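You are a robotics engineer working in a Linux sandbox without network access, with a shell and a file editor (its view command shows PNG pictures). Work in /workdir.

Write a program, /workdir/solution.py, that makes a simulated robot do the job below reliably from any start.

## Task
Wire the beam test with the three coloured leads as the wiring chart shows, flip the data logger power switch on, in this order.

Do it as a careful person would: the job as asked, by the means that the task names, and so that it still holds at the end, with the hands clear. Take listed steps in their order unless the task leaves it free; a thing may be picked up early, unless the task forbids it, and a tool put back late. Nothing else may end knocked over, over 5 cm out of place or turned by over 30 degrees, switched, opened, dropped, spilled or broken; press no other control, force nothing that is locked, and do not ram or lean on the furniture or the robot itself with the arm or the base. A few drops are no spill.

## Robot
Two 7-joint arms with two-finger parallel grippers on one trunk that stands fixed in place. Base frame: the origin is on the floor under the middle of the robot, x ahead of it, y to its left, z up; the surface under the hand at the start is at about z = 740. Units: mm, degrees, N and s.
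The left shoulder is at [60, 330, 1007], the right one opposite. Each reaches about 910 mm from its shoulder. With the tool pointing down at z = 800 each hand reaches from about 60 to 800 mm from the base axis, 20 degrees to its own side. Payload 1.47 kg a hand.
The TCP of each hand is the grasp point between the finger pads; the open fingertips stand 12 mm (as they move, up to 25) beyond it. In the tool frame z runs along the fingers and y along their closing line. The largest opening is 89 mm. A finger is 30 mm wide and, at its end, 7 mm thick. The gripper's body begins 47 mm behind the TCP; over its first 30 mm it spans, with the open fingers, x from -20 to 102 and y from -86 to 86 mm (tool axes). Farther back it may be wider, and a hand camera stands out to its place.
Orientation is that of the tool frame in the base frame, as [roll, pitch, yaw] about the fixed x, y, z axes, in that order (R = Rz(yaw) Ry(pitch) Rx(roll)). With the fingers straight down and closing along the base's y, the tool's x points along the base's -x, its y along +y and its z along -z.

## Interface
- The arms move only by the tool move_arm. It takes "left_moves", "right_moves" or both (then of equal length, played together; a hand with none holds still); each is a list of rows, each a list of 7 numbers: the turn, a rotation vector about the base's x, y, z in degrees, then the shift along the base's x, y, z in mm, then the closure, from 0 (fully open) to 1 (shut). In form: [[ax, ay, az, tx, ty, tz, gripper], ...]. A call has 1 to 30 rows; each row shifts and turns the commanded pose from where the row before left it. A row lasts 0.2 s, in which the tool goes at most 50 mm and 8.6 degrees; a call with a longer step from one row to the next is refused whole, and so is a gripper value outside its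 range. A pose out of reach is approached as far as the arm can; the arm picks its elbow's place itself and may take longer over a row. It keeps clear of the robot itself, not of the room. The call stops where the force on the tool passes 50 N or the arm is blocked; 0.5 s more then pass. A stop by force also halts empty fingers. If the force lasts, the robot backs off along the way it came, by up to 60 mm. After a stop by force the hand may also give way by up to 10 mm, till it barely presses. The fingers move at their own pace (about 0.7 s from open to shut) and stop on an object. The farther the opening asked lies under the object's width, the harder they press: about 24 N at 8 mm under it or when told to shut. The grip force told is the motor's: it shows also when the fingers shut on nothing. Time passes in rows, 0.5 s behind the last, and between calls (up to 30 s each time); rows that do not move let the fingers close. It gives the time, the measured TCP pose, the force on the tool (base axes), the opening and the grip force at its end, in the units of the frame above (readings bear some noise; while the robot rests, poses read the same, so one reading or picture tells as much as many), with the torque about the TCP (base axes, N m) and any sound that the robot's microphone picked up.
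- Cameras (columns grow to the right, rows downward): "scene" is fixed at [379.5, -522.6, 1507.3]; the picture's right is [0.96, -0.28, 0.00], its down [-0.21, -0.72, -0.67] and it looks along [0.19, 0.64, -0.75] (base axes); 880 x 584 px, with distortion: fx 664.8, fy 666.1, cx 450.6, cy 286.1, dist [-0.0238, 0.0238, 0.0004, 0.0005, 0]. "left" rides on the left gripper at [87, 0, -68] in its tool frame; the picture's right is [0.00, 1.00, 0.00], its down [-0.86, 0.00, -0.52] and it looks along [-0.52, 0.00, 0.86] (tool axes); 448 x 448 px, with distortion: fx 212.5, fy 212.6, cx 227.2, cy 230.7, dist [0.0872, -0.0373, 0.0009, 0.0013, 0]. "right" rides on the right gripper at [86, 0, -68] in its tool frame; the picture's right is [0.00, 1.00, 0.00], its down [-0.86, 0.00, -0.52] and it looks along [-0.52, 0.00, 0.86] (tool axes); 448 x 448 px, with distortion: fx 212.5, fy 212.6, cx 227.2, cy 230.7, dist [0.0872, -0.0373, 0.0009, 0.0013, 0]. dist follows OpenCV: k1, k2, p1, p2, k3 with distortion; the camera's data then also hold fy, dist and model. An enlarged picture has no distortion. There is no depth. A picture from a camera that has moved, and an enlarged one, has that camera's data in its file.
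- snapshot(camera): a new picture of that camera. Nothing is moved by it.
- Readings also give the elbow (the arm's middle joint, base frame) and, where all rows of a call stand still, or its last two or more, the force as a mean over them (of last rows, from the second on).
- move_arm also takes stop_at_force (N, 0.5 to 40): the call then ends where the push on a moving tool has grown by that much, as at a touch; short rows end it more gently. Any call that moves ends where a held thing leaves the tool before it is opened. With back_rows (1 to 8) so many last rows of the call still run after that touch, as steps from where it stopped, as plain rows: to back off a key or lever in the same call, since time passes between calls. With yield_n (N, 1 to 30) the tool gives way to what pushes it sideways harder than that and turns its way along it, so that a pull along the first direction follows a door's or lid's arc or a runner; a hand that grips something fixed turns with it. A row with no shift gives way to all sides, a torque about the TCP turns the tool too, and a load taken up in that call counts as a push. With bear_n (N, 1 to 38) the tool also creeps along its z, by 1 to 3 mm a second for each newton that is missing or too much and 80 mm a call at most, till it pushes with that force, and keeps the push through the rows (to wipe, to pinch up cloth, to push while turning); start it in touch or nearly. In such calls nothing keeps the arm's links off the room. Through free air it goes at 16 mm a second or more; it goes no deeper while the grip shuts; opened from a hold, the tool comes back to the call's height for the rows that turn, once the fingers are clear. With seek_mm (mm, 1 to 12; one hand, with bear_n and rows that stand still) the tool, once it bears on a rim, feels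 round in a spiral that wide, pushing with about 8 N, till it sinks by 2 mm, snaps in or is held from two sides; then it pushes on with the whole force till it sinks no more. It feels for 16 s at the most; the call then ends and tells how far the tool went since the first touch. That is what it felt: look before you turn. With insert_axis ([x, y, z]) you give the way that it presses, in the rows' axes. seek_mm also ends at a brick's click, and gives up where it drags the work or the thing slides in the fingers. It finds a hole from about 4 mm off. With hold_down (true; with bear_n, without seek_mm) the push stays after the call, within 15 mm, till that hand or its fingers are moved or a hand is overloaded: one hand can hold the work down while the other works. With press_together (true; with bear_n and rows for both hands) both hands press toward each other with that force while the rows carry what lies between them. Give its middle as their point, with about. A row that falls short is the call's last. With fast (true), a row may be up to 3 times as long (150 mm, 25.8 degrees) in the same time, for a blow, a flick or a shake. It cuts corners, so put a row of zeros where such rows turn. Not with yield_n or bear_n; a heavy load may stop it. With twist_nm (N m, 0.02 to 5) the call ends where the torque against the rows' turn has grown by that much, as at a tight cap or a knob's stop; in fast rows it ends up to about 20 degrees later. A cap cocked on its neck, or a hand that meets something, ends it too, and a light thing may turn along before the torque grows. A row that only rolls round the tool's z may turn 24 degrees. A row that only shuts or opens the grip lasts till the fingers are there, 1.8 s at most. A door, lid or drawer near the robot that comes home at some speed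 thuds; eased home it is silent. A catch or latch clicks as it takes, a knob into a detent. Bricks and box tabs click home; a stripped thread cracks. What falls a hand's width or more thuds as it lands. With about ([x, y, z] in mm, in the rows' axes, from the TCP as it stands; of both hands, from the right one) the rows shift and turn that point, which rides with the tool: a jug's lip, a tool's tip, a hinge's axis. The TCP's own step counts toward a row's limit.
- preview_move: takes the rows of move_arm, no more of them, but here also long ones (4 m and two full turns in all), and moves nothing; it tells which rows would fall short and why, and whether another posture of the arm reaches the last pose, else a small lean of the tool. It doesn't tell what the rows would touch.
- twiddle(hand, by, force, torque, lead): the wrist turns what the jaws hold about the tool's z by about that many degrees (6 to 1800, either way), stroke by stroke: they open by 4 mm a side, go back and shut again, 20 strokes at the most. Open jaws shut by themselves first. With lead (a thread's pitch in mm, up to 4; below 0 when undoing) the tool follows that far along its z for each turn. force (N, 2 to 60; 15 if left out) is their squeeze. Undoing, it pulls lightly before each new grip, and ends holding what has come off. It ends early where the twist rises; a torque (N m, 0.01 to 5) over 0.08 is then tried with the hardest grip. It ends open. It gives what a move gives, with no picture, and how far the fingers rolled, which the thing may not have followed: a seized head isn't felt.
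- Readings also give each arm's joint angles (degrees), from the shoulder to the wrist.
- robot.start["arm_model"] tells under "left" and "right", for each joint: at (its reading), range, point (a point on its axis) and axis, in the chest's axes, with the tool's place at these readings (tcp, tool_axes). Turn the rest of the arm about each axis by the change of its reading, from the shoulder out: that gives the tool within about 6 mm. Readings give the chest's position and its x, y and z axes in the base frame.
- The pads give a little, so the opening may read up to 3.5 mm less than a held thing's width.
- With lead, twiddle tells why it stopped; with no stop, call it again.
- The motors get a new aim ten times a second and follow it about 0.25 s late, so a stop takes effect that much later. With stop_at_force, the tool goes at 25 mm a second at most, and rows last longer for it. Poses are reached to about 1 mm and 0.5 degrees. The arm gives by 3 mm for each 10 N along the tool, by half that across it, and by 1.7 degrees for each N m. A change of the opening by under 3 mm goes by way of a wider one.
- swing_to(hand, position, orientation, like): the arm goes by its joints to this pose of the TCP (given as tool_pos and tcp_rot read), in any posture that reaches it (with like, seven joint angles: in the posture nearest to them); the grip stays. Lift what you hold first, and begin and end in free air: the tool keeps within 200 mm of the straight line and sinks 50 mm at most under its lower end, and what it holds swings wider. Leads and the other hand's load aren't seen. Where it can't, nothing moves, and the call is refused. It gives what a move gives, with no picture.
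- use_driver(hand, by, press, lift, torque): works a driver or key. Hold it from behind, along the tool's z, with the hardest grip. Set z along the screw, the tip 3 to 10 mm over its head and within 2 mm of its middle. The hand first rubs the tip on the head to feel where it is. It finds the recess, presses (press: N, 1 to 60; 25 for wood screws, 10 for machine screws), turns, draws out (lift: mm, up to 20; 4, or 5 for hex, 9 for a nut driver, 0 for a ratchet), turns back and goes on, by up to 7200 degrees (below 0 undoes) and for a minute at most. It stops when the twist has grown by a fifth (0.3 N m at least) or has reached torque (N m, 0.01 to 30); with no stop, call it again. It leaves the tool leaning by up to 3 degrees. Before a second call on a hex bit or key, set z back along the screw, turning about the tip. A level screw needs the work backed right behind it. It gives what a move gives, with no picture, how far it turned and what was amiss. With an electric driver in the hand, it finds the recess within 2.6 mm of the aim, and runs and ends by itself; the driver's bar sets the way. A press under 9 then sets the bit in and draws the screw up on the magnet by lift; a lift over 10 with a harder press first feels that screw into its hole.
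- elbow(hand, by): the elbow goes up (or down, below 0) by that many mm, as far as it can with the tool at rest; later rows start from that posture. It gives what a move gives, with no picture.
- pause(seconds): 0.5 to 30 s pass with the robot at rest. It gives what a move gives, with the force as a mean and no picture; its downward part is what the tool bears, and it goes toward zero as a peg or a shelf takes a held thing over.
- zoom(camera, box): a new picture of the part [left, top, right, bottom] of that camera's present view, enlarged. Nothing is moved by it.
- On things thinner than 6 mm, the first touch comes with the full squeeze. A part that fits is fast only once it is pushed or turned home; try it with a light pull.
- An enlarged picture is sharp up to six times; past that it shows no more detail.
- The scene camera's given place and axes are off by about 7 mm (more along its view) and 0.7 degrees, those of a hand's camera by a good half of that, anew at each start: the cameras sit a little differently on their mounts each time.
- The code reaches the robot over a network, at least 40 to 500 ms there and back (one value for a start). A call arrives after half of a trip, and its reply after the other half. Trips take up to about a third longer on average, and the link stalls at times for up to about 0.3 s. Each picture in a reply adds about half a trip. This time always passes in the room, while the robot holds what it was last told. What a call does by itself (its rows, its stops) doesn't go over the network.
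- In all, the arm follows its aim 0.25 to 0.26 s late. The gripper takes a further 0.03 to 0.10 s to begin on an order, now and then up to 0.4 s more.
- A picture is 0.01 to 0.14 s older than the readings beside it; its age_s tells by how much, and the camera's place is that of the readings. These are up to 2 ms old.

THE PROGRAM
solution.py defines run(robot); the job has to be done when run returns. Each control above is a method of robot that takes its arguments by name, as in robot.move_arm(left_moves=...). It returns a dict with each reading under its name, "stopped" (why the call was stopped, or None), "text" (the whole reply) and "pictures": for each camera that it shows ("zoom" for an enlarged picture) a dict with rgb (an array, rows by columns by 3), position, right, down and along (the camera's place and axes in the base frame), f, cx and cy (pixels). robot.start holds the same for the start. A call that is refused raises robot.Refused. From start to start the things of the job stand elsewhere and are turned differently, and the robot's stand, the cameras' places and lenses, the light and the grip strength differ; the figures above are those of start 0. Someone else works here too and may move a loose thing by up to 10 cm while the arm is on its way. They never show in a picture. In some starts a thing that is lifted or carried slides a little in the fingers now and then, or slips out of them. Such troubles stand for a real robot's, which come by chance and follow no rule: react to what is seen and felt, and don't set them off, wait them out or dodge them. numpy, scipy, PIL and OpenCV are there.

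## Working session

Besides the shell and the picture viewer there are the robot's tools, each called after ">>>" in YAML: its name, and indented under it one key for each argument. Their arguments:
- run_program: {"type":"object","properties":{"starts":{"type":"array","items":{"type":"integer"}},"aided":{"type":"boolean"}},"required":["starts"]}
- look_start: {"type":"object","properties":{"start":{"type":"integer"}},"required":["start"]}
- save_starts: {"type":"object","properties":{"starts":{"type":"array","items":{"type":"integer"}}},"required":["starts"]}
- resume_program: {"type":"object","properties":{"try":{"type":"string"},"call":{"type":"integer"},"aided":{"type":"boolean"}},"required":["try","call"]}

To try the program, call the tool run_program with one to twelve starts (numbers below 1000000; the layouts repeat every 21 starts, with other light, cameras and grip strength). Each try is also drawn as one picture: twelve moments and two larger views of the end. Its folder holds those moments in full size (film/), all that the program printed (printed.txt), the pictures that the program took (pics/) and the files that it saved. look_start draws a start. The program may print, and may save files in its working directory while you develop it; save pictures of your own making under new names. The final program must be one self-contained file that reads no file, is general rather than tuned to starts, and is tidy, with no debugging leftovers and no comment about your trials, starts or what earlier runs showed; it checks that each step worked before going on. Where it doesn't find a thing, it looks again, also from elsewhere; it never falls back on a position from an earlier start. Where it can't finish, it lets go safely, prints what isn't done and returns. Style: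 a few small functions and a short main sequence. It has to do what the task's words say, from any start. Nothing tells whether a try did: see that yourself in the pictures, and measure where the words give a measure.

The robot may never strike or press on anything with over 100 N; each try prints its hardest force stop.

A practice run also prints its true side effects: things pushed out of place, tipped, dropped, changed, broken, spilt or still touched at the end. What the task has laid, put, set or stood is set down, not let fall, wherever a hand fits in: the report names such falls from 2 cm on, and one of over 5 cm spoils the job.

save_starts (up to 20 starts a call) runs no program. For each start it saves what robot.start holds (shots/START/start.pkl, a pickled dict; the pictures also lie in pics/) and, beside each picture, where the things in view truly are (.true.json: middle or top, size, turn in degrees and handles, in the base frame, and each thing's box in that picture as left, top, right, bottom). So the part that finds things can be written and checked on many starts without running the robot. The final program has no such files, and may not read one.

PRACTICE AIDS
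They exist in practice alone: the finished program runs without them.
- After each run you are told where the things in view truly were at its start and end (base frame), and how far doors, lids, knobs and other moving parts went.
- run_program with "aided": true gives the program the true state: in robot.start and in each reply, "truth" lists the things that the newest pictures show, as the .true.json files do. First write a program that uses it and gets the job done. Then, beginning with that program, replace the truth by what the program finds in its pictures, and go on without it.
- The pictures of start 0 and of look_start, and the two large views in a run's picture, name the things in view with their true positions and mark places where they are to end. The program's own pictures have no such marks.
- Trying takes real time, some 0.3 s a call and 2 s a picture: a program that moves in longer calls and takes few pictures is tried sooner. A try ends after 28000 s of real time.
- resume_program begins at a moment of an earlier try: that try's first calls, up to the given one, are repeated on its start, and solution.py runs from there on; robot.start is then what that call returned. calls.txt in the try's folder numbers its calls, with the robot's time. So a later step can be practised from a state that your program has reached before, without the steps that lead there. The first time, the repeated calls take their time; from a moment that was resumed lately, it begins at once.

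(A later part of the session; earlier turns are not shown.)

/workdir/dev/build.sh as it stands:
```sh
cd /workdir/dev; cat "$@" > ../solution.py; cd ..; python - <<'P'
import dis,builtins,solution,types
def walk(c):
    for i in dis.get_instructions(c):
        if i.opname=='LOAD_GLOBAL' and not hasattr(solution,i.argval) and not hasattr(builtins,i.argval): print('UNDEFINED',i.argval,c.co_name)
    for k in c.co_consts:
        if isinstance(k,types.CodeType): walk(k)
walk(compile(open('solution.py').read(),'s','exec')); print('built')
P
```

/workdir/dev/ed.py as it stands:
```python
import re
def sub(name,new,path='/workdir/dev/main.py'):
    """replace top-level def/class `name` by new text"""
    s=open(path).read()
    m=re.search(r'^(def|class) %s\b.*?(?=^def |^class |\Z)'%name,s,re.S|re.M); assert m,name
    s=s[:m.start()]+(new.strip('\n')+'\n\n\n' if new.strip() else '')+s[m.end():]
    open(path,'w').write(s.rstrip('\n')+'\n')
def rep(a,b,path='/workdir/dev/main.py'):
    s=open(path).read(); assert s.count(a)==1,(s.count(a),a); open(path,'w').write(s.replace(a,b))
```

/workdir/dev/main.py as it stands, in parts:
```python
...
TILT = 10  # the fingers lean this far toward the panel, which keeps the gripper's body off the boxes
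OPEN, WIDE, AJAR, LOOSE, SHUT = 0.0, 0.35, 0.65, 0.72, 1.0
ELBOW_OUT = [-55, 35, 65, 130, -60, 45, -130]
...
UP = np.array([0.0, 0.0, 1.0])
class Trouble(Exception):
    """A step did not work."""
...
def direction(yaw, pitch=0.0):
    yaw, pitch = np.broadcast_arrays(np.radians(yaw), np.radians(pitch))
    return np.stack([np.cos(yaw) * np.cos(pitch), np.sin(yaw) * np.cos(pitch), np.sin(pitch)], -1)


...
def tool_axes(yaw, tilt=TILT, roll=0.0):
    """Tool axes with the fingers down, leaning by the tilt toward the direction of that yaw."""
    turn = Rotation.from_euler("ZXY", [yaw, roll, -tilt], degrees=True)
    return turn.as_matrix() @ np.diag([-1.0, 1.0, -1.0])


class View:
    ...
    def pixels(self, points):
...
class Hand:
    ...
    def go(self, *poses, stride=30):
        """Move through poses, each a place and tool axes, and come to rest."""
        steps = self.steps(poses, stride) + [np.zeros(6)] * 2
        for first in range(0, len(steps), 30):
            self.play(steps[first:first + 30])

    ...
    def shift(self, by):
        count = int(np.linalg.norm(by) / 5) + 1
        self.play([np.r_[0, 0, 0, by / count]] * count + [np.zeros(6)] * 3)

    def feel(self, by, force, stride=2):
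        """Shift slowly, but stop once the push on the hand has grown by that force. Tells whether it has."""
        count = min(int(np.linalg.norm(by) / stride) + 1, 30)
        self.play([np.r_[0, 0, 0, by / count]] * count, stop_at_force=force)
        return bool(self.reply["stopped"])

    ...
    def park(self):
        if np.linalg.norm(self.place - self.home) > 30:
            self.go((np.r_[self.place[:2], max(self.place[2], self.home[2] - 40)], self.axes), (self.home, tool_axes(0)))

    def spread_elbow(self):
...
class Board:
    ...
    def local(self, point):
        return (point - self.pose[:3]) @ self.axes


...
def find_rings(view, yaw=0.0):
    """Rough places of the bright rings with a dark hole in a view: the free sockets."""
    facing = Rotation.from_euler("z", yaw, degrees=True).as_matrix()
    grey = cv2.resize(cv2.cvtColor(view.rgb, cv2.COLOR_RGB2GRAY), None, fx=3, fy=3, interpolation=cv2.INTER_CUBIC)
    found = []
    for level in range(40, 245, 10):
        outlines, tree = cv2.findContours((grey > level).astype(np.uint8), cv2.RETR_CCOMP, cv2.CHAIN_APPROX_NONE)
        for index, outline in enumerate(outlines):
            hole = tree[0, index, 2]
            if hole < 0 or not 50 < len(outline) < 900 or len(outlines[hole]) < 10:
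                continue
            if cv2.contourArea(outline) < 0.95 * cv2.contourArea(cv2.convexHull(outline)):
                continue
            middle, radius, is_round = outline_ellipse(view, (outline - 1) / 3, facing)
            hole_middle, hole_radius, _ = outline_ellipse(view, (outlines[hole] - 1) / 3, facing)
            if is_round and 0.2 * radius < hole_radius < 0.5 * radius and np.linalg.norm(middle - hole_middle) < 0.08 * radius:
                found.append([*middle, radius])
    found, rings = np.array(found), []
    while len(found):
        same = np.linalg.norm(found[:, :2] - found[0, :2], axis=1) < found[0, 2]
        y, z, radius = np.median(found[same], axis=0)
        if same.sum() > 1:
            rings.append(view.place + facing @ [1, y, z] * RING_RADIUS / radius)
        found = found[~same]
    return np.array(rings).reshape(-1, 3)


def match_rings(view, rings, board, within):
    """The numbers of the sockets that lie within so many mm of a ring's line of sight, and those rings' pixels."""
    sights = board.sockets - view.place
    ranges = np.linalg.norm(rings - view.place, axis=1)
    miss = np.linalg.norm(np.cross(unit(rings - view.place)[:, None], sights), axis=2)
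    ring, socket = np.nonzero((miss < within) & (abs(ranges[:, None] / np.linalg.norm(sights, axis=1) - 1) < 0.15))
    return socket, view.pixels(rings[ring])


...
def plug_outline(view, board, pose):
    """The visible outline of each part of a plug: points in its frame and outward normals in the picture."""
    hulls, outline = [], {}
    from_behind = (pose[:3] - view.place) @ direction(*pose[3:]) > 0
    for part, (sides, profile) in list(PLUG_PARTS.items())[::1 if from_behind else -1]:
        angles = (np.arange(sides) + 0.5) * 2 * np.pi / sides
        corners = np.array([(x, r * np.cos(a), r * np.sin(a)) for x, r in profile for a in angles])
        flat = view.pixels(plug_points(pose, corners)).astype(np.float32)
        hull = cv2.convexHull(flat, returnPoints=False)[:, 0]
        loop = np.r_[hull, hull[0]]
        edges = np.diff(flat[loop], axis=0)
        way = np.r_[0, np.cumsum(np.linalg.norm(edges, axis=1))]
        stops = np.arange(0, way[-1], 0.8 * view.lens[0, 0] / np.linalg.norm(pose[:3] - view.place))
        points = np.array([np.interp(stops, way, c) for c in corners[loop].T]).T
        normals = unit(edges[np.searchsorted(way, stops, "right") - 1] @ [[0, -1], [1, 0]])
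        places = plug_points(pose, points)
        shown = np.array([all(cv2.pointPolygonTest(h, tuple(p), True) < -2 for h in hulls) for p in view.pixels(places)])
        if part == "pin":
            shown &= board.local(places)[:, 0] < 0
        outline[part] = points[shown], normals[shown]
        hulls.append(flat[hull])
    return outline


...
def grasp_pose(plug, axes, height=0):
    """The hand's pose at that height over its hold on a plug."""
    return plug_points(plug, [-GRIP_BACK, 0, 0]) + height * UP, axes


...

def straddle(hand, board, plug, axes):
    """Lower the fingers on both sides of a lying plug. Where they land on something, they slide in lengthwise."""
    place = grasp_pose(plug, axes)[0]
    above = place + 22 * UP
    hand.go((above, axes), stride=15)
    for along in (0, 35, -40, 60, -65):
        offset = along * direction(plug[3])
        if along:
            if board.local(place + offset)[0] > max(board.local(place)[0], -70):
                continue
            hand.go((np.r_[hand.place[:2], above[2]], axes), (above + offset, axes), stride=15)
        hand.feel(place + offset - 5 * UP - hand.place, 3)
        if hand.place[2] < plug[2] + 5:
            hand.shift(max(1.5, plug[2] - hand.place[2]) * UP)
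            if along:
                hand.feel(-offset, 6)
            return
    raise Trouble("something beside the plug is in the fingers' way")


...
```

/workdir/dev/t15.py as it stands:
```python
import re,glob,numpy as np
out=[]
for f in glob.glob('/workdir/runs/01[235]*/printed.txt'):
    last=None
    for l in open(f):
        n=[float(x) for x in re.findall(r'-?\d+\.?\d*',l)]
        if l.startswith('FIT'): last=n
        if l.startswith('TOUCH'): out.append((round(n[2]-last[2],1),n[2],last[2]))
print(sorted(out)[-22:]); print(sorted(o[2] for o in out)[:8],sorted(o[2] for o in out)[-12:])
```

```bash
cd /workdir/dev && cat > /tmp/e.py <<'E'
import sys,re; sys.path.insert(0,'/workdir/dev')
from ed import *
sub('straddle','''
def straddle(hand, board, plug, axes):
    """Lower the fingers on both sides of a lying plug. Where they land on something, they slide in lengthwise."""
    place = grasp_pose(plug, axes)[0]
    above = place + 20 * UP
    hand.go((above, axes), stride=15)
    hand.feel(place - 5 * UP - hand.place, 3)
    if hand.place[2] < plug[2] + 5:
        hand.shift(1.5 * UP)
        return
    for offset in np.outer((35, -40, 60, -65), direction(plug[3])):
        if board.local(place + offset)[0] < max(board.local(place)[0], -70):
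            hand.go((np.r_[hand.place[:2], above[2]], axes), (above + offset, axes), stride=15)
            if hand.feel(-26 * UP, 3) and hand.place[2] < plug[2] + 5:
                hand.shift(1.5 * UP)
                hand.feel(-offset, 6)
                return
    raise Trouble("something beside the plug is in the fingers' way")
''')
E
python /tmp/e.py; n=$(grep -n -m1 "does not enter" ../runs/016_start6011/printed.txt | cut -d: -f1); sed -n "$((n-76)),$((n))p" ../runs/016_start6011/printed.txt | sed 's/ q \[[^]]*\]//; s/r([^)]*) //g; s/b([^)]*) //g' | cut -c1-150 | grep -v "snapshot\|DRAWBACK\|draw_back" | head -42
```

```text
495 694.3 R spread_elbow<let_go<connect [469.6, -299.7, 979.7] 0 F [0.1, 0.2, -0.2] w 31.4
496 695.2 L grip<let_go<connect [470.0, 300.1, 979.8] 0 F [0.5, 0.0, 0.7] w 30.8
497 696.0 L spread_elbow<let_go<connect [470.0, 300.1, 979.8] 0 F [0.4, -0.3, -0.1] w 30.8
498 698.6 R go<survey<inspect [544.5, -89.0, 926.2] 0 F [-0.5, 0.4, 0.1] w 88.7
LIKE 0.72
ADJUST [700.65  15.75 794.62   0.09] [-4.9   2.7   0.64 -0.41  0.27 -0.  ] [3] rms 0.09
500 700.0 R go<survey<find_plug [543.3, -88.9, 924.0] 0 F [-0.3, -0.8, 0.0] w 88.7
LIKE 0.74
ADJUST [700.84  15.57 794.62   0.13] [-4.9   2.7   0.64 -0.41  0.27 -0.  ] [3] rms 0.01
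502 zoom zoom<find_plug<find_plug y(543 266 760 80 0) y(667 -88 766 -11 10) B(640 15 813 0 -90)
FIT yellow [ -41.2 -102.5  -31.4] [659.9 -87.1 763.2  -4.9  11. ] [0.35 0.38 0.46 0.53 0.28 0.31 0.24 0.45]
504 703.4 R go<pick<new [651.6, -87.8, 838.1] -5 F [-1.0, -0.3, 0.5] w 30.8
505 zoom zoom<pick<new y(543 266 760 80 0) y(667 -88 766 -11 10) B(640 15 813 0 -90)
FIT yellow [ -44.3 -102.6  -28.9] [656.8 -87.1 765.7  -3.5   2.8] [0.54 0.56]
506 705.3 R go<straddle<pick [650.4, -86.1, 805.5] -3 F [0.1, -0.3, -0.3] w 30.8
507 708.2 R feel<straddle<pick [649.1, -86.4, 781.1] -3 F [-0.4, 0.6, 0.9] w 30.8
TOUCH [ -48.3 -102.2  -34.7] -5.8
508 709.6 R shift<pick<new [648.9, -86.4, 782.6] -3 F [0.4, 0.2, 0.6] w 30.8
509 710.8 R grip<grip_plug<pick [648.7, -86.4, 782.6] -3 F [-0.3, -0.2, 0.2] w 14.6
510 713.4 R go<pick<new [596.3, -89.7, 816.0] 0 F [0.4, 0.1, -0.4] w 14.6
ADJUST [699.7   15.78 794.62   0.13] [-4.9   2.7   0.64 -0.41  0.27 -0.  ] [1] rms 0.00
512 zoom zoom<start_pin<connect y(544 266 760 80 0) y(614 -90 799 -6 10) B(640 15 813 0 -90)
FIT yellow [ -91.  -106.     0.6] [609.  -90.5 795.2  -3.1  10.2] [0.41 0.41]
513 715.8 R go<aim<start_pin [635.8, -88.8, 818.2] 3 F [0.7, -0.3, 0.0] w 14.6
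514 716.7 R feel<start_pin<connect [642.1, -88.7, 817.8] 3 F [-0.3, -0.4, 0.4] w 14.6
515 719.0 R feel<start_pin<connect [651.8, -90.1, 816.6] 3 F [-2.1, -0.6, 0.7] w 14.6 stopped in row 8 (right hand): TOUCH
ADJUST [699.87  15.68 794.62   0.13] [-4.9   2.7   0.64 -0.41  0.27 -0.  ] [1] rms 0.00
518 zoom zoom<start_pin<connect y(543 267 760 77 0) y(614 -89 802 -6 10) B(640 15 813 0 -90)
FIT yellow [ -90.  -105.7    2.6] [610.1 -90.3 797.2  -3.1  10.5] [0.4 0.4]
519 723.4 R go<aim<start_pin [633.4, -88.1, 816.8] 4 F [0.5, 0.2, -0.1] w 14.6
520 724.5 R feel<start_pin<connect [643.3, -89.1, 820.2] 4 F [0.3, -0.5, 0.6] w 14.6
521 726.6 R feel<start_pin<connect [652.0, -89.3, 817.6] 4 F [-1.6, -0.3, 0.4] w 14.6 stopped in row 7 (right hand): TOUCH
ADJUST [699.61  15.73 794.62   0.13] [-4.9   2.7   0.64 -0.41  0.27 -0.  ] [1] rms 0.00
524 zoom zoom<start_pin<connect y(544 266 760 76 0) y(613 -91 802 -6 10) B(640 15 813 0 -90)
FIT yellow [ -93.4 -107.     4.3] [606.5 -91.5 798.9  -3.4   9.8] [0.39 0.4 ]
525 731.0 R go<aim<start_pin [636.4, -88.3, 815.3] 3 F [-0.2, -0.4, 0.2] w 14.6
526 732.0 R feel<start_pin<connect [643.8, -88.9, 819.1] 3 F [0.2, -0.1, 0.1] w 14.6
527 734.0 R feel<start_pin<connect [651.4, -88.0, 818.2] 4 F [-0.8, 0.0, -0.5] w 14.6 stopped in row 7 (right hand): TOUCH
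ADJUST [700.19  15.55 794.62   0.13] [-4.9   2.7   0.64 -0.41  0.27 -0.  ] [1] rms 0.00
530 zoom zoom<start_pin<connect y(544 267 760 75 0) y(614 -90 802 -6 10) B(640 15 813 0 -90)
FIT yellow [ -92.1 -106.4    3.1] [608.4 -91.1 797.7  -3.4  10.1] [0.4 0.4]
531 738.5 R go<aim<start_pin [635.1, -89.5, 816.3] 3 F [-0.6, 0.1, -0.8] w 14.6
```

```bash
cd /workdir/dev && sed -i 's/^OPEN, WIDE, AJAR, LOOSE, SHUT = 0.0, 0.35, 0.65, 0.72, 1.0/OPEN, AJAR, LOOSE, SHUT = 0.0, 0.65, 0.72, 1.0/' main.py && bash build.sh main.py; wc -l main.py; awk 'length>120{print FILENAME": "FNR": "length}' main.py; grep -n "print(\|truth\|open(" main.py; sed -n '/^def survey/,$p' main.py
```

```text
built
870 main.py
main.py: 190: 121
main.py: 258: 127
main.py: 333: 121
main.py: 668: 122
787:            print(f"{colour} lead to {socket}: {trouble}")
822:            print(f"power switch: {trouble}")
839:            print(f"board: {trouble}")
867:        print(f"Not done: {undone}, since {trouble}.")
def survey(hand, board, y, x=-150):
    """A wide view of the deck and the panel near y, with the free sockets in it. Finds a moved board again."""
    hand.closure = OPEN
    for back in (0, 0, 70, 0):
        hand.go((board.at(x - back, np.clip(y, back - 220, 220 - back), 110), tool_axes(board.yaw, 20)))
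        view = hand.look()
        if likeness(view, board, board.pose) > 0.45:
            break
        pose = search_panel(view, board)
        if likeness(view, board, pose) > 0.45:
            board.set(pose)
    return view, track_board(hand, board, view)


def work_order(hands, board, wiring):
    """Short leads first, so that none is buried; of each lead first the end that lies nearest to its socket."""
    views = []
    for hand in hands:
        views.append(survey(hand, board, 150 * hand.outward)[0])
        hand.park()
    jobs = []
    for colour, sockets in sorted(wiring.items(), key=lambda lead: np.ptp([SOCKETS[name] for name in lead[1]])):
        ends = [board.local(plug[:3])[1] for view in views for plug in lying_plugs(view, board, colour)]
        sockets = sorted(sockets, key=lambda name: min((abs(y - SOCKETS[name]) for y in ends), default=0))
        jobs += [(colour, name) for name in sockets]
    return jobs


def best_plug(view, board, colour, guesses, spread):
    """The pose of the plug of that colour near one of the guesses, or None if there is none."""
    fits = [fit_plug(view, board, colour, guess, np.multiply(spread, widen)) for guess in guesses for widen in (1, 2.5)]
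    plug, quality = max(fits, key=lambda fit: fit[1])
    body = view.shades(plug_points(plug, [[-8, 0, 0], [0, 0, 0]])[None]).mean(axis=(0, 1))
    return plug if quality > 0.36 and colour == max(TINTS, key=lambda name: body @ TINTS[name]) else None


def grasp_pose(plug, axes, height=0):
    """The hand's pose at that height over its hold on a plug."""
    return plug_points(plug, [-GRIP_BACK, 0, 0]) + height * UP, axes


def grasp_axes(hand, board, plug):
    """Tool axes, within the wrist's reach and clear of the boxes, for gripping a lying plug, or None."""
    x = board.local(grasp_pose(plug, None)[0])[0]
    for slant in (0, 8, 16, 24, 32, -16, -32):
        yaw = plug[3] + slant * hand.outward
        ahead, aside, _ = direction(yaw - board.yaw)
        roll = -10 * np.sign(aside) * (x + 8 * ahead + GRIPPER_HALF_WIDTH * abs(aside) > 6)
        further = tool_axes(yaw - 4 * hand.outward, TILT, roll)
        if hand.reaches(grasp_pose(plug, further, 90), grasp_pose(plug, further)):
            return tool_axes(yaw, TILT, roll)
    return None


def find_plug(hand, board, colour, y):
    """The lying plug of that colour nearest to the socket at y that the hand can take, with the axes for it."""
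    for aside, x in ((0, -150), (100, -170), (-100, -170), (0, -250), (-200, -200)):
        rough = lying_plugs(survey(hand, board, y + aside * hand.outward, x)[0], board, colour)
        for guess in sorted(rough, key=lambda pose: abs(board.local(pose[:3])[1] - y)):
            view = hand.zoom(guess[:3], 58)
            guesses = [np.r_[view.level(guess[:3], guess[2] - lower), guess[3] + turn, 0]
                       for lower in (0, BOARD_THICKNESS) for turn in (0, 180)]
            plug = best_plug(view, board, colour, guesses, [6, 4, 1, 8, 2])
            if plug is not None and board.local(plug_points(plug, [TIP, 0, 0]))[0] < 6:
                axes = grasp_axes(hand, board, plug)
                if axes is not None:
                    return plug, axes
    raise Trouble(f"no free {colour} plug was found within reach")


def straddle(hand, board, plug, axes):
    """Lower the fingers on both sides of a lying plug. Where they land on something, they slide in lengthwise."""
    place = grasp_pose(plug, axes)[0]
    above = place + 20 * UP
    hand.go((above, axes), stride=15)
    hand.feel(place - 5 * UP - hand.place, 3)
    if hand.place[2] < plug[2] + 5:
        hand.shift(1.5 * UP)
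        return
    for offset in np.outer((35, -40, 60, -65), direction(plug[3])):
        if board.local(place + offset)[0] < max(board.local(place)[0], -70):
            hand.go((np.r_[hand.place[:2], above[2]], axes), (above + offset, axes), stride=15)
            if hand.feel(-26 * UP, 3) and hand.place[2] < plug[2] + 5:
                hand.shift(1.5 * UP)
                hand.feel(-offset, 6)
                return
    raise Trouble("something beside the plug is in the fingers' way")


def pick(hand, board, colour, y):
    """Take a lying plug and carry it before the socket at y."""
    first, axes = find_plug(hand, board, colour, y)
    hand.closure = AJAR
    hand.go(grasp_pose(first, axes, 100), grasp_pose(first, axes, 55))
    plug = best_plug(hand.zoom(first[:3], 52), board, colour, [first], [3, 3, 2, 4, 2])
    if plug is None:
        raise Trouble("the plug is no longer where it lay")
    straddle(hand, board, plug, Rotation.from_euler("z", plug[3] - first[3], degrees=True).as_matrix() @ axes)
    hand.grip_plug()
    halfway = board.at(-105, (board.local(hand.place)[1] + y) / 2, 4)
    half_turned = tool_axes(board.yaw + wrap(plug[3] - board.yaw) / 2)
    hand.go((hand.place + 38 * UP, hand.axes), (halfway, half_turned), before_socket(board, y), stride=15)


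def before_socket(board, y):
    return board.at(-100, y, 2), tool_axes(board.yaw)


def draw_back(hand, board, y):
    hand.go((hand.place - 20 * board.inward, hand.axes), before_socket(board, y), stride=12)


def aim(hand, board, plug, y, *depths):
    """Point the held plug into the socket at y and take its tip to these depths. Gives the tip's offset from the hand."""
    turn = Rotation.from_rotvec(np.cross(direction(*plug[3:]), board.inward)).as_matrix()
    tip = turn @ (plug_points(plug, [TIP, 0, 0]) - hand.place)
    hand.go(*[(board.at(depth, y, 0) - tip, turn @ hand.axes) for depth in depths], stride=12)
    return tip


def start_pin(hand, board, colour, y):
    """Set the held plug's pin into the mouth of the socket at y. Gives the tip's offset from the hand."""
    for aside, up in ((0, 0), (0, 0), (0, 2), (0, -2), (2, 0), (-2, 0)):
        view = hand.look()
        if not track_board(hand, board, view) and likeness(view, board, board.pose) < 0.1:
            raise Trouble("the board is no longer where it stood")
        nominal = np.r_[hand.place + GRIP_BACK * board.inward, board.yaw, 0]
        plug = best_plug(hand.zoom(hand.place + 10 * board.inward, 36), board, colour, [nominal], [3, 1, 2, 2, 6])
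        if plug is None or abs(plug[4]) > 20 or np.linalg.norm(plug[:3] - nominal[:3]) > 12:
            raise Trouble("the plug sits badly in the fingers")
        tip = aim(hand, board, plug, y, -45, -12)
        hand.feel(board.at(-4, y + aside, up) - tip - hand.place, 5, 4)
        hand.feel(board.at(14, y + aside, up) - tip - hand.place, 5)
        if board.local(hand.place + tip)[0] > 8:
            return tip
        draw_back(hand, board, y)
    raise Trouble("the pin does not enter the socket")


def regrip(hand, board, colour, plug, y):
    """Take hold of a plug that is only partly in the socket at y. Gives the tip's offset from the hand."""
    axes = tool_axes(plug[3], TILT + plug[4] / 2)
    hand.closure = LOOSE
    hand.go(grasp_pose(plug, axes, 25), stride=15)
    hand.feel(grasp_pose(plug, axes, -2)[0] - hand.place, 4)
    hand.grip_plug()
    depth = board.local(plug_points(plug, [TIP, 0, 0]))[0]
    if depth > 11:
        return aim(hand, board, plug, y, depth)
    draw_back(hand, board, y)
    return start_pin(hand, board, colour, y)


def steady(hand, board, y):
    """Hold the loose board with shut fingers on the top of a box, clear of the socket at y."""
    spot = board.at(25, 75 if hand.side == "left" else -10 if y > 170 else min(-110, y - 200), BOX_TOP)
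    axes = tool_axes(board.yaw - 15 * hand.outward, 25)
    hand.closure = SHUT
    hand.go((spot + 70 * UP - 30 * board.inward, axes), (spot + 18 * UP, axes))
    if not hand.feel(-22 * UP, 4, 3):
        raise Trouble("the box's top is not where it was")
    for _ in range(2):
        hand.shift((hand.force - 25 * UP - 7 * board.inward) * [0.3, 0.3, 0.6])


def push_home(hand, helper, board, y, tip):
    """Push the started plug in while the other hand holds the board, and let go. Tells whether it snapped home."""
    steady(helper, board, y)
    hand.feel((TIP - SHOULDER + 6 - board.local(hand.place + tip)[0]) * board.inward, 25)
    if "snap" not in hand.reply["text"]:
        hand.feel(4 * board.inward, 10, 1)
    snapped = "snap" in hand.reply["text"]
    hand.shift(0.35 * (hand.force @ board.inward) * board.inward)
    if board.local(hand.place + tip)[0] < 16:
        raise Trouble("the plug does not go in")
    hand.grip(LOOSE)
    hand.go((hand.place + 45 * UP - 10 * board.inward, hand.axes), stride=15)
    helper.park()
    return snapped


def inspect(hand, board, colour, socket):
    """The pose of the plug of that colour in the socket and how far it stands out, or None for both."""
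    y = SOCKETS[socket]
    for back, height in ((-150, 60), (-220, 68)):
        if socket in survey(hand, board, y, back)[1]:
            break
        hand.closure = AJAR
        hand.go((board.at(-60, y, height), tool_axes(board.yaw)))
        if socket in track_board(hand, board, hand.look()):
            break
        view = hand.zoom(board.at(-10, y, 0), 42)
        guesses = [np.r_[board.at(-SHOULDER - gap, y, -sag), board.yaw, pitch]
                   for gap, sag, pitch in ((0, 0, 0), (14, 0, 0), (22, 11, 16))]
        plug = best_plug(view, board, colour, guesses, [4, 1, 0.5, 1.5, 2])
        if plug is not None:
            return plug, gap_to_socket(view, board, plug)
    return None, None


def let_go(hand, board):
    """Lay down what the hand holds, unless it sticks in a socket, and take the hand clear."""
    with suppress(Trouble):
        x, _, z = board.local(hand.place)
        if hand.closure == SHUT and hand.width > 2:
            if z < LYING + 10 or not hand.feel(min(-100 - x, -1) * board.inward, 7, 4):
                hand.feel((DECK - BOARD_THICKNESS - z) * UP, 3, 3)
    with suppress(Trouble):
        hand.grip(AJAR)
    with suppress(Trouble):
        hand.park()
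        hand.spread_elbow()


def connect(hands, board, colour, socket):
    """Work until a plug of that colour is seen seated in the socket. Gives the number of goes, or None if it is not."""
    y = SOCKETS[socket]
    hand, helper = hands if y > -50 else hands[::-1]
    latched = True
    for attempt in range(ATTEMPTS):
        try:
            helper.park()
            plug, gap = inspect(hand, board, colour, socket)
            if plug is None:
                pick(hand, board, colour, y)
                latched = push_home(hand, helper, board, y, start_pin(hand, board, colour, y))
            elif gap > 3.5 or not latched:
                push_home(hand, helper, board, y, regrip(hand, board, colour, plug, y))
                latched = True
            else:
                return attempt
        except Trouble as trouble:
            print(f"{colour} lead to {socket}: {trouble}")
            let_go(hand, board)
            let_go(helper, board)
    return None


def lever_angle(hand, board):
    """How far the power switch's red lever points toward ON, in degrees from straight out."""
    survey(hand, board, SWITCH[1])
    hand.go((board.at(*SWITCH + [-60, 15, 72]), tool_axes(board.yaw)))
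    track_board(hand, board, hand.look())
    view = hand.zoom(board.at(*SWITCH), 50)
    angles = np.arange(-45, 46)
    spots = board.at(*SWITCH) - np.arange(17, 23)[:, None, None] * direction(board.yaw + angles)
    red = (view.shades(spots) @ TINTS["red"]).mean(axis=0)
    if np.ptp(red) < 0.3:
        raise Trouble("the switch's lever was not found")
    return angles[red > (red.min() + red.max()) / 2].mean()


def switch_on(hand, board):
    """Push the lever over with the side of the shut fingers until it is seen at ON."""
    for attempt in range(ATTEMPTS):
        try:
            if lever_angle(hand, board) > 17:
                return
            axes = tool_axes(board.yaw)
            beside = board.at(*SWITCH + [-27, 34, -5])
            hand.closure = SHUT
            hand.go((beside + 60 * UP, axes))
            hand.go((beside, axes), stride=10)
            hand.feel(-(32 + attempt) * board.leftward, 6, 1.5)
            hand.go((hand.place - 22 * board.inward + 3 * board.leftward, axes),
                    (beside - 22 * board.inward + 70 * UP, axes), stride=10)
        except Trouble as trouble:
            print(f"power switch: {trouble}")
            let_go(hand, board)
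    raise Trouble("the lever is not at ON")


def locate_board(hands):
    """Find the board, calibrate both hand cameras on it and learn its panel's pattern."""
    for hand in hands:
        hand.spread_elbow()
    for _ in range(3):
        try:
            board = find_board(hands)
            views = [view for hand in hands for view in calibrate(hand, board)]
            patterns = np.ma.masked_equal([panel_pattern(view, board) for view in views], 0)
            board.pattern = np.ma.median(patterns, axis=0).filled(0).astype(np.float32)
            return board
        except Trouble as trouble:
            print(f"board: {trouble}")
            for hand in hands:
                hand.park()
    raise Trouble("the board could not be located")


def wire(hands, board):
    """Make every connection of the chart, and go over them again until all are found seated."""
    jobs = work_order(hands, board, read_chart(hands[::-1], board))
    for _ in range(ROUNDS):
        goes = {job: connect(hands, board, *job) for job in jobs}
        if all(count == 0 for count in goes.values()):
            return
        jobs.sort(key=lambda job: -SOCKETS[job[1]])
    missing = [f"{colour} to {socket}" for (colour, socket), count in goes.items() if count is None]
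    if missing:
        raise Trouble("these connections are missing: " + ", ".join(missing))


def run(robot):
    hands = Hand(robot, "left"), Hand(robot, "right")
    undone = "the wiring and the power switch"
    try:
        board = locate_board(hands)
        wire(hands, board)
        undone = "the power switch"
        switch_on(hands[1], board)
    except Trouble as trouble:
        print(f"Not done: {undone}, since {trouble}.")
    for hand in hands:
        with suppress(Trouble):
            hand.park()
```

```bash
cd /workdir/dev && sed -i 's/01\[235\]/01[23]/' t15.py && python t15.py | cut -c1-600; sed -n '190p;258p;333p' main.py; cat > /tmp/e.py <<'E'
import sys,re; sys.path.insert(0,'/workdir/dev')
from ed import *
rep("Point the held plug into the socket at y and take its tip to these depths. Gives the tip's offset from the hand.","Point the held plug at the socket at y and take its tip to these depths. Gives its offset from the hand.")
rep("The numbers of the sockets that lie within so many mm of a ring's line of sight, and those rings' pixels.","The numbers of the sockets within so many mm of a ring's line of sight, and those rings' pixels.")
rep("""            self.go((np.r_[self.place[:2], max(self.place[2], self.home[2] - 40)], self.axes), (self.home, tool_axes(0)))
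""","""            above = np.r_[self.place[:2], max(self.place[2], self.home[2] - 40)]
            self.go((above, self.axes), (self.home, tool_axes(0)))
""")
rep("""            if is_round and 0.2 * radius < hole_radius < 0.5 * radius and np.linalg.norm(middle - hole_middle) < 0.08 * radius:
""","""            centred = np.linalg.norm(middle - hole_middle) < 0.08 * radius
            if is_round and centred and 0.2 * radius < hole_radius < 0.5 * radius:
""")
rep("""        shown = np.array([all(cv2.pointPolygonTest(h, tuple(p), True) < -2 for h in hulls) for p in view.pixels(places)])
""","""        shown = np.array([all(cv2.pointPolygonTest(nearer, tuple(pixel), True) < -2 for nearer in hulls)
                          for pixel in view.pixels(places)])
""")
rep("""    above = place + 20 * UP
    hand.go((above, axes), stride=15)""","""    above, low_enough = place + 20 * UP, plug[2] + 5.5
    hand.go((above, axes), stride=15)""")
rep("    if hand.place[2] < plug[2] + 5:","    if hand.place[2] < low_enough:")
rep("and hand.place[2] < plug[2] + 5:","and hand.place[2] < low_enough:")
E
python /tmp/e.py; awk 'length>120{print FNR": "length}' main.py; bash build.sh main.py; cp main.py main_v4.py; python -c "
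print([(s, s%21) for s in [10501,20002,30011,40020,50029,60038,70047,80056,90065,100074,110087,120095]])"
```

```text
[(-1.4, -36.6, -35.2), (-1.4, -36.3, -34.9), (-1.3, -37.1, -35.8), (-1.3, -36.8, -35.5), (-1.3, -36.5, -35.2), (-1.3, -36.4, -35.1), (-1.3, -36.3, -35.0), (-1.3, -36.0, -34.7), (-1.2, -37.4, -36.2), (-1.2, -36.5, -35.3), (-1.2, -36.2, -35.0), (-1.1, -36.7, -35.6), (-1.1, -36.3, -35.2), (-1.0, -37.1, -36.1), (-1.0, -36.9, -35.9), (-0.8, -36.1, -35.3), (-0.7, -36.9, -36.2), (-0.6, -36.2, -35.6), (-0.5, -36.4, -35.9), (-0.3, -36.5, -36.2), (-0.2, -36.3, -36.1), (-0.1, -36.2, -36.1)]
[-36.2, -36.2, -36.2, -36.1, -36.1, -36.1, -35.9, -35.9] [-33.6, -33.5, -33.5, -33.4, -33.4, -33.4, -33.3, -33.3, -33.1, -32.8, -32.6, -31.3]
            self.go((np.r_[self.place[:2], max(self.place[2], self.home[2] - 40)], self.axes), (self.home, tool_axes(0)))
            if is_round and 0.2 * radius < hole_radius < 0.5 * radius and np.linalg.norm(middle - hole_middle) < 0.08 * radius:
        shown = np.array([all(cv2.pointPolygonTest(h, tuple(p), True) < -2 for h in hulls) for p in view.pixels(places)])
built
[(10501, 1), (20002, 10), (30011, 2), (40020, 15), (50029, 7), (60038, 20), (70047, 12), (80056, 4), (90065, 17), (100074, 9), (110087, 5), (120095, 17)]
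```

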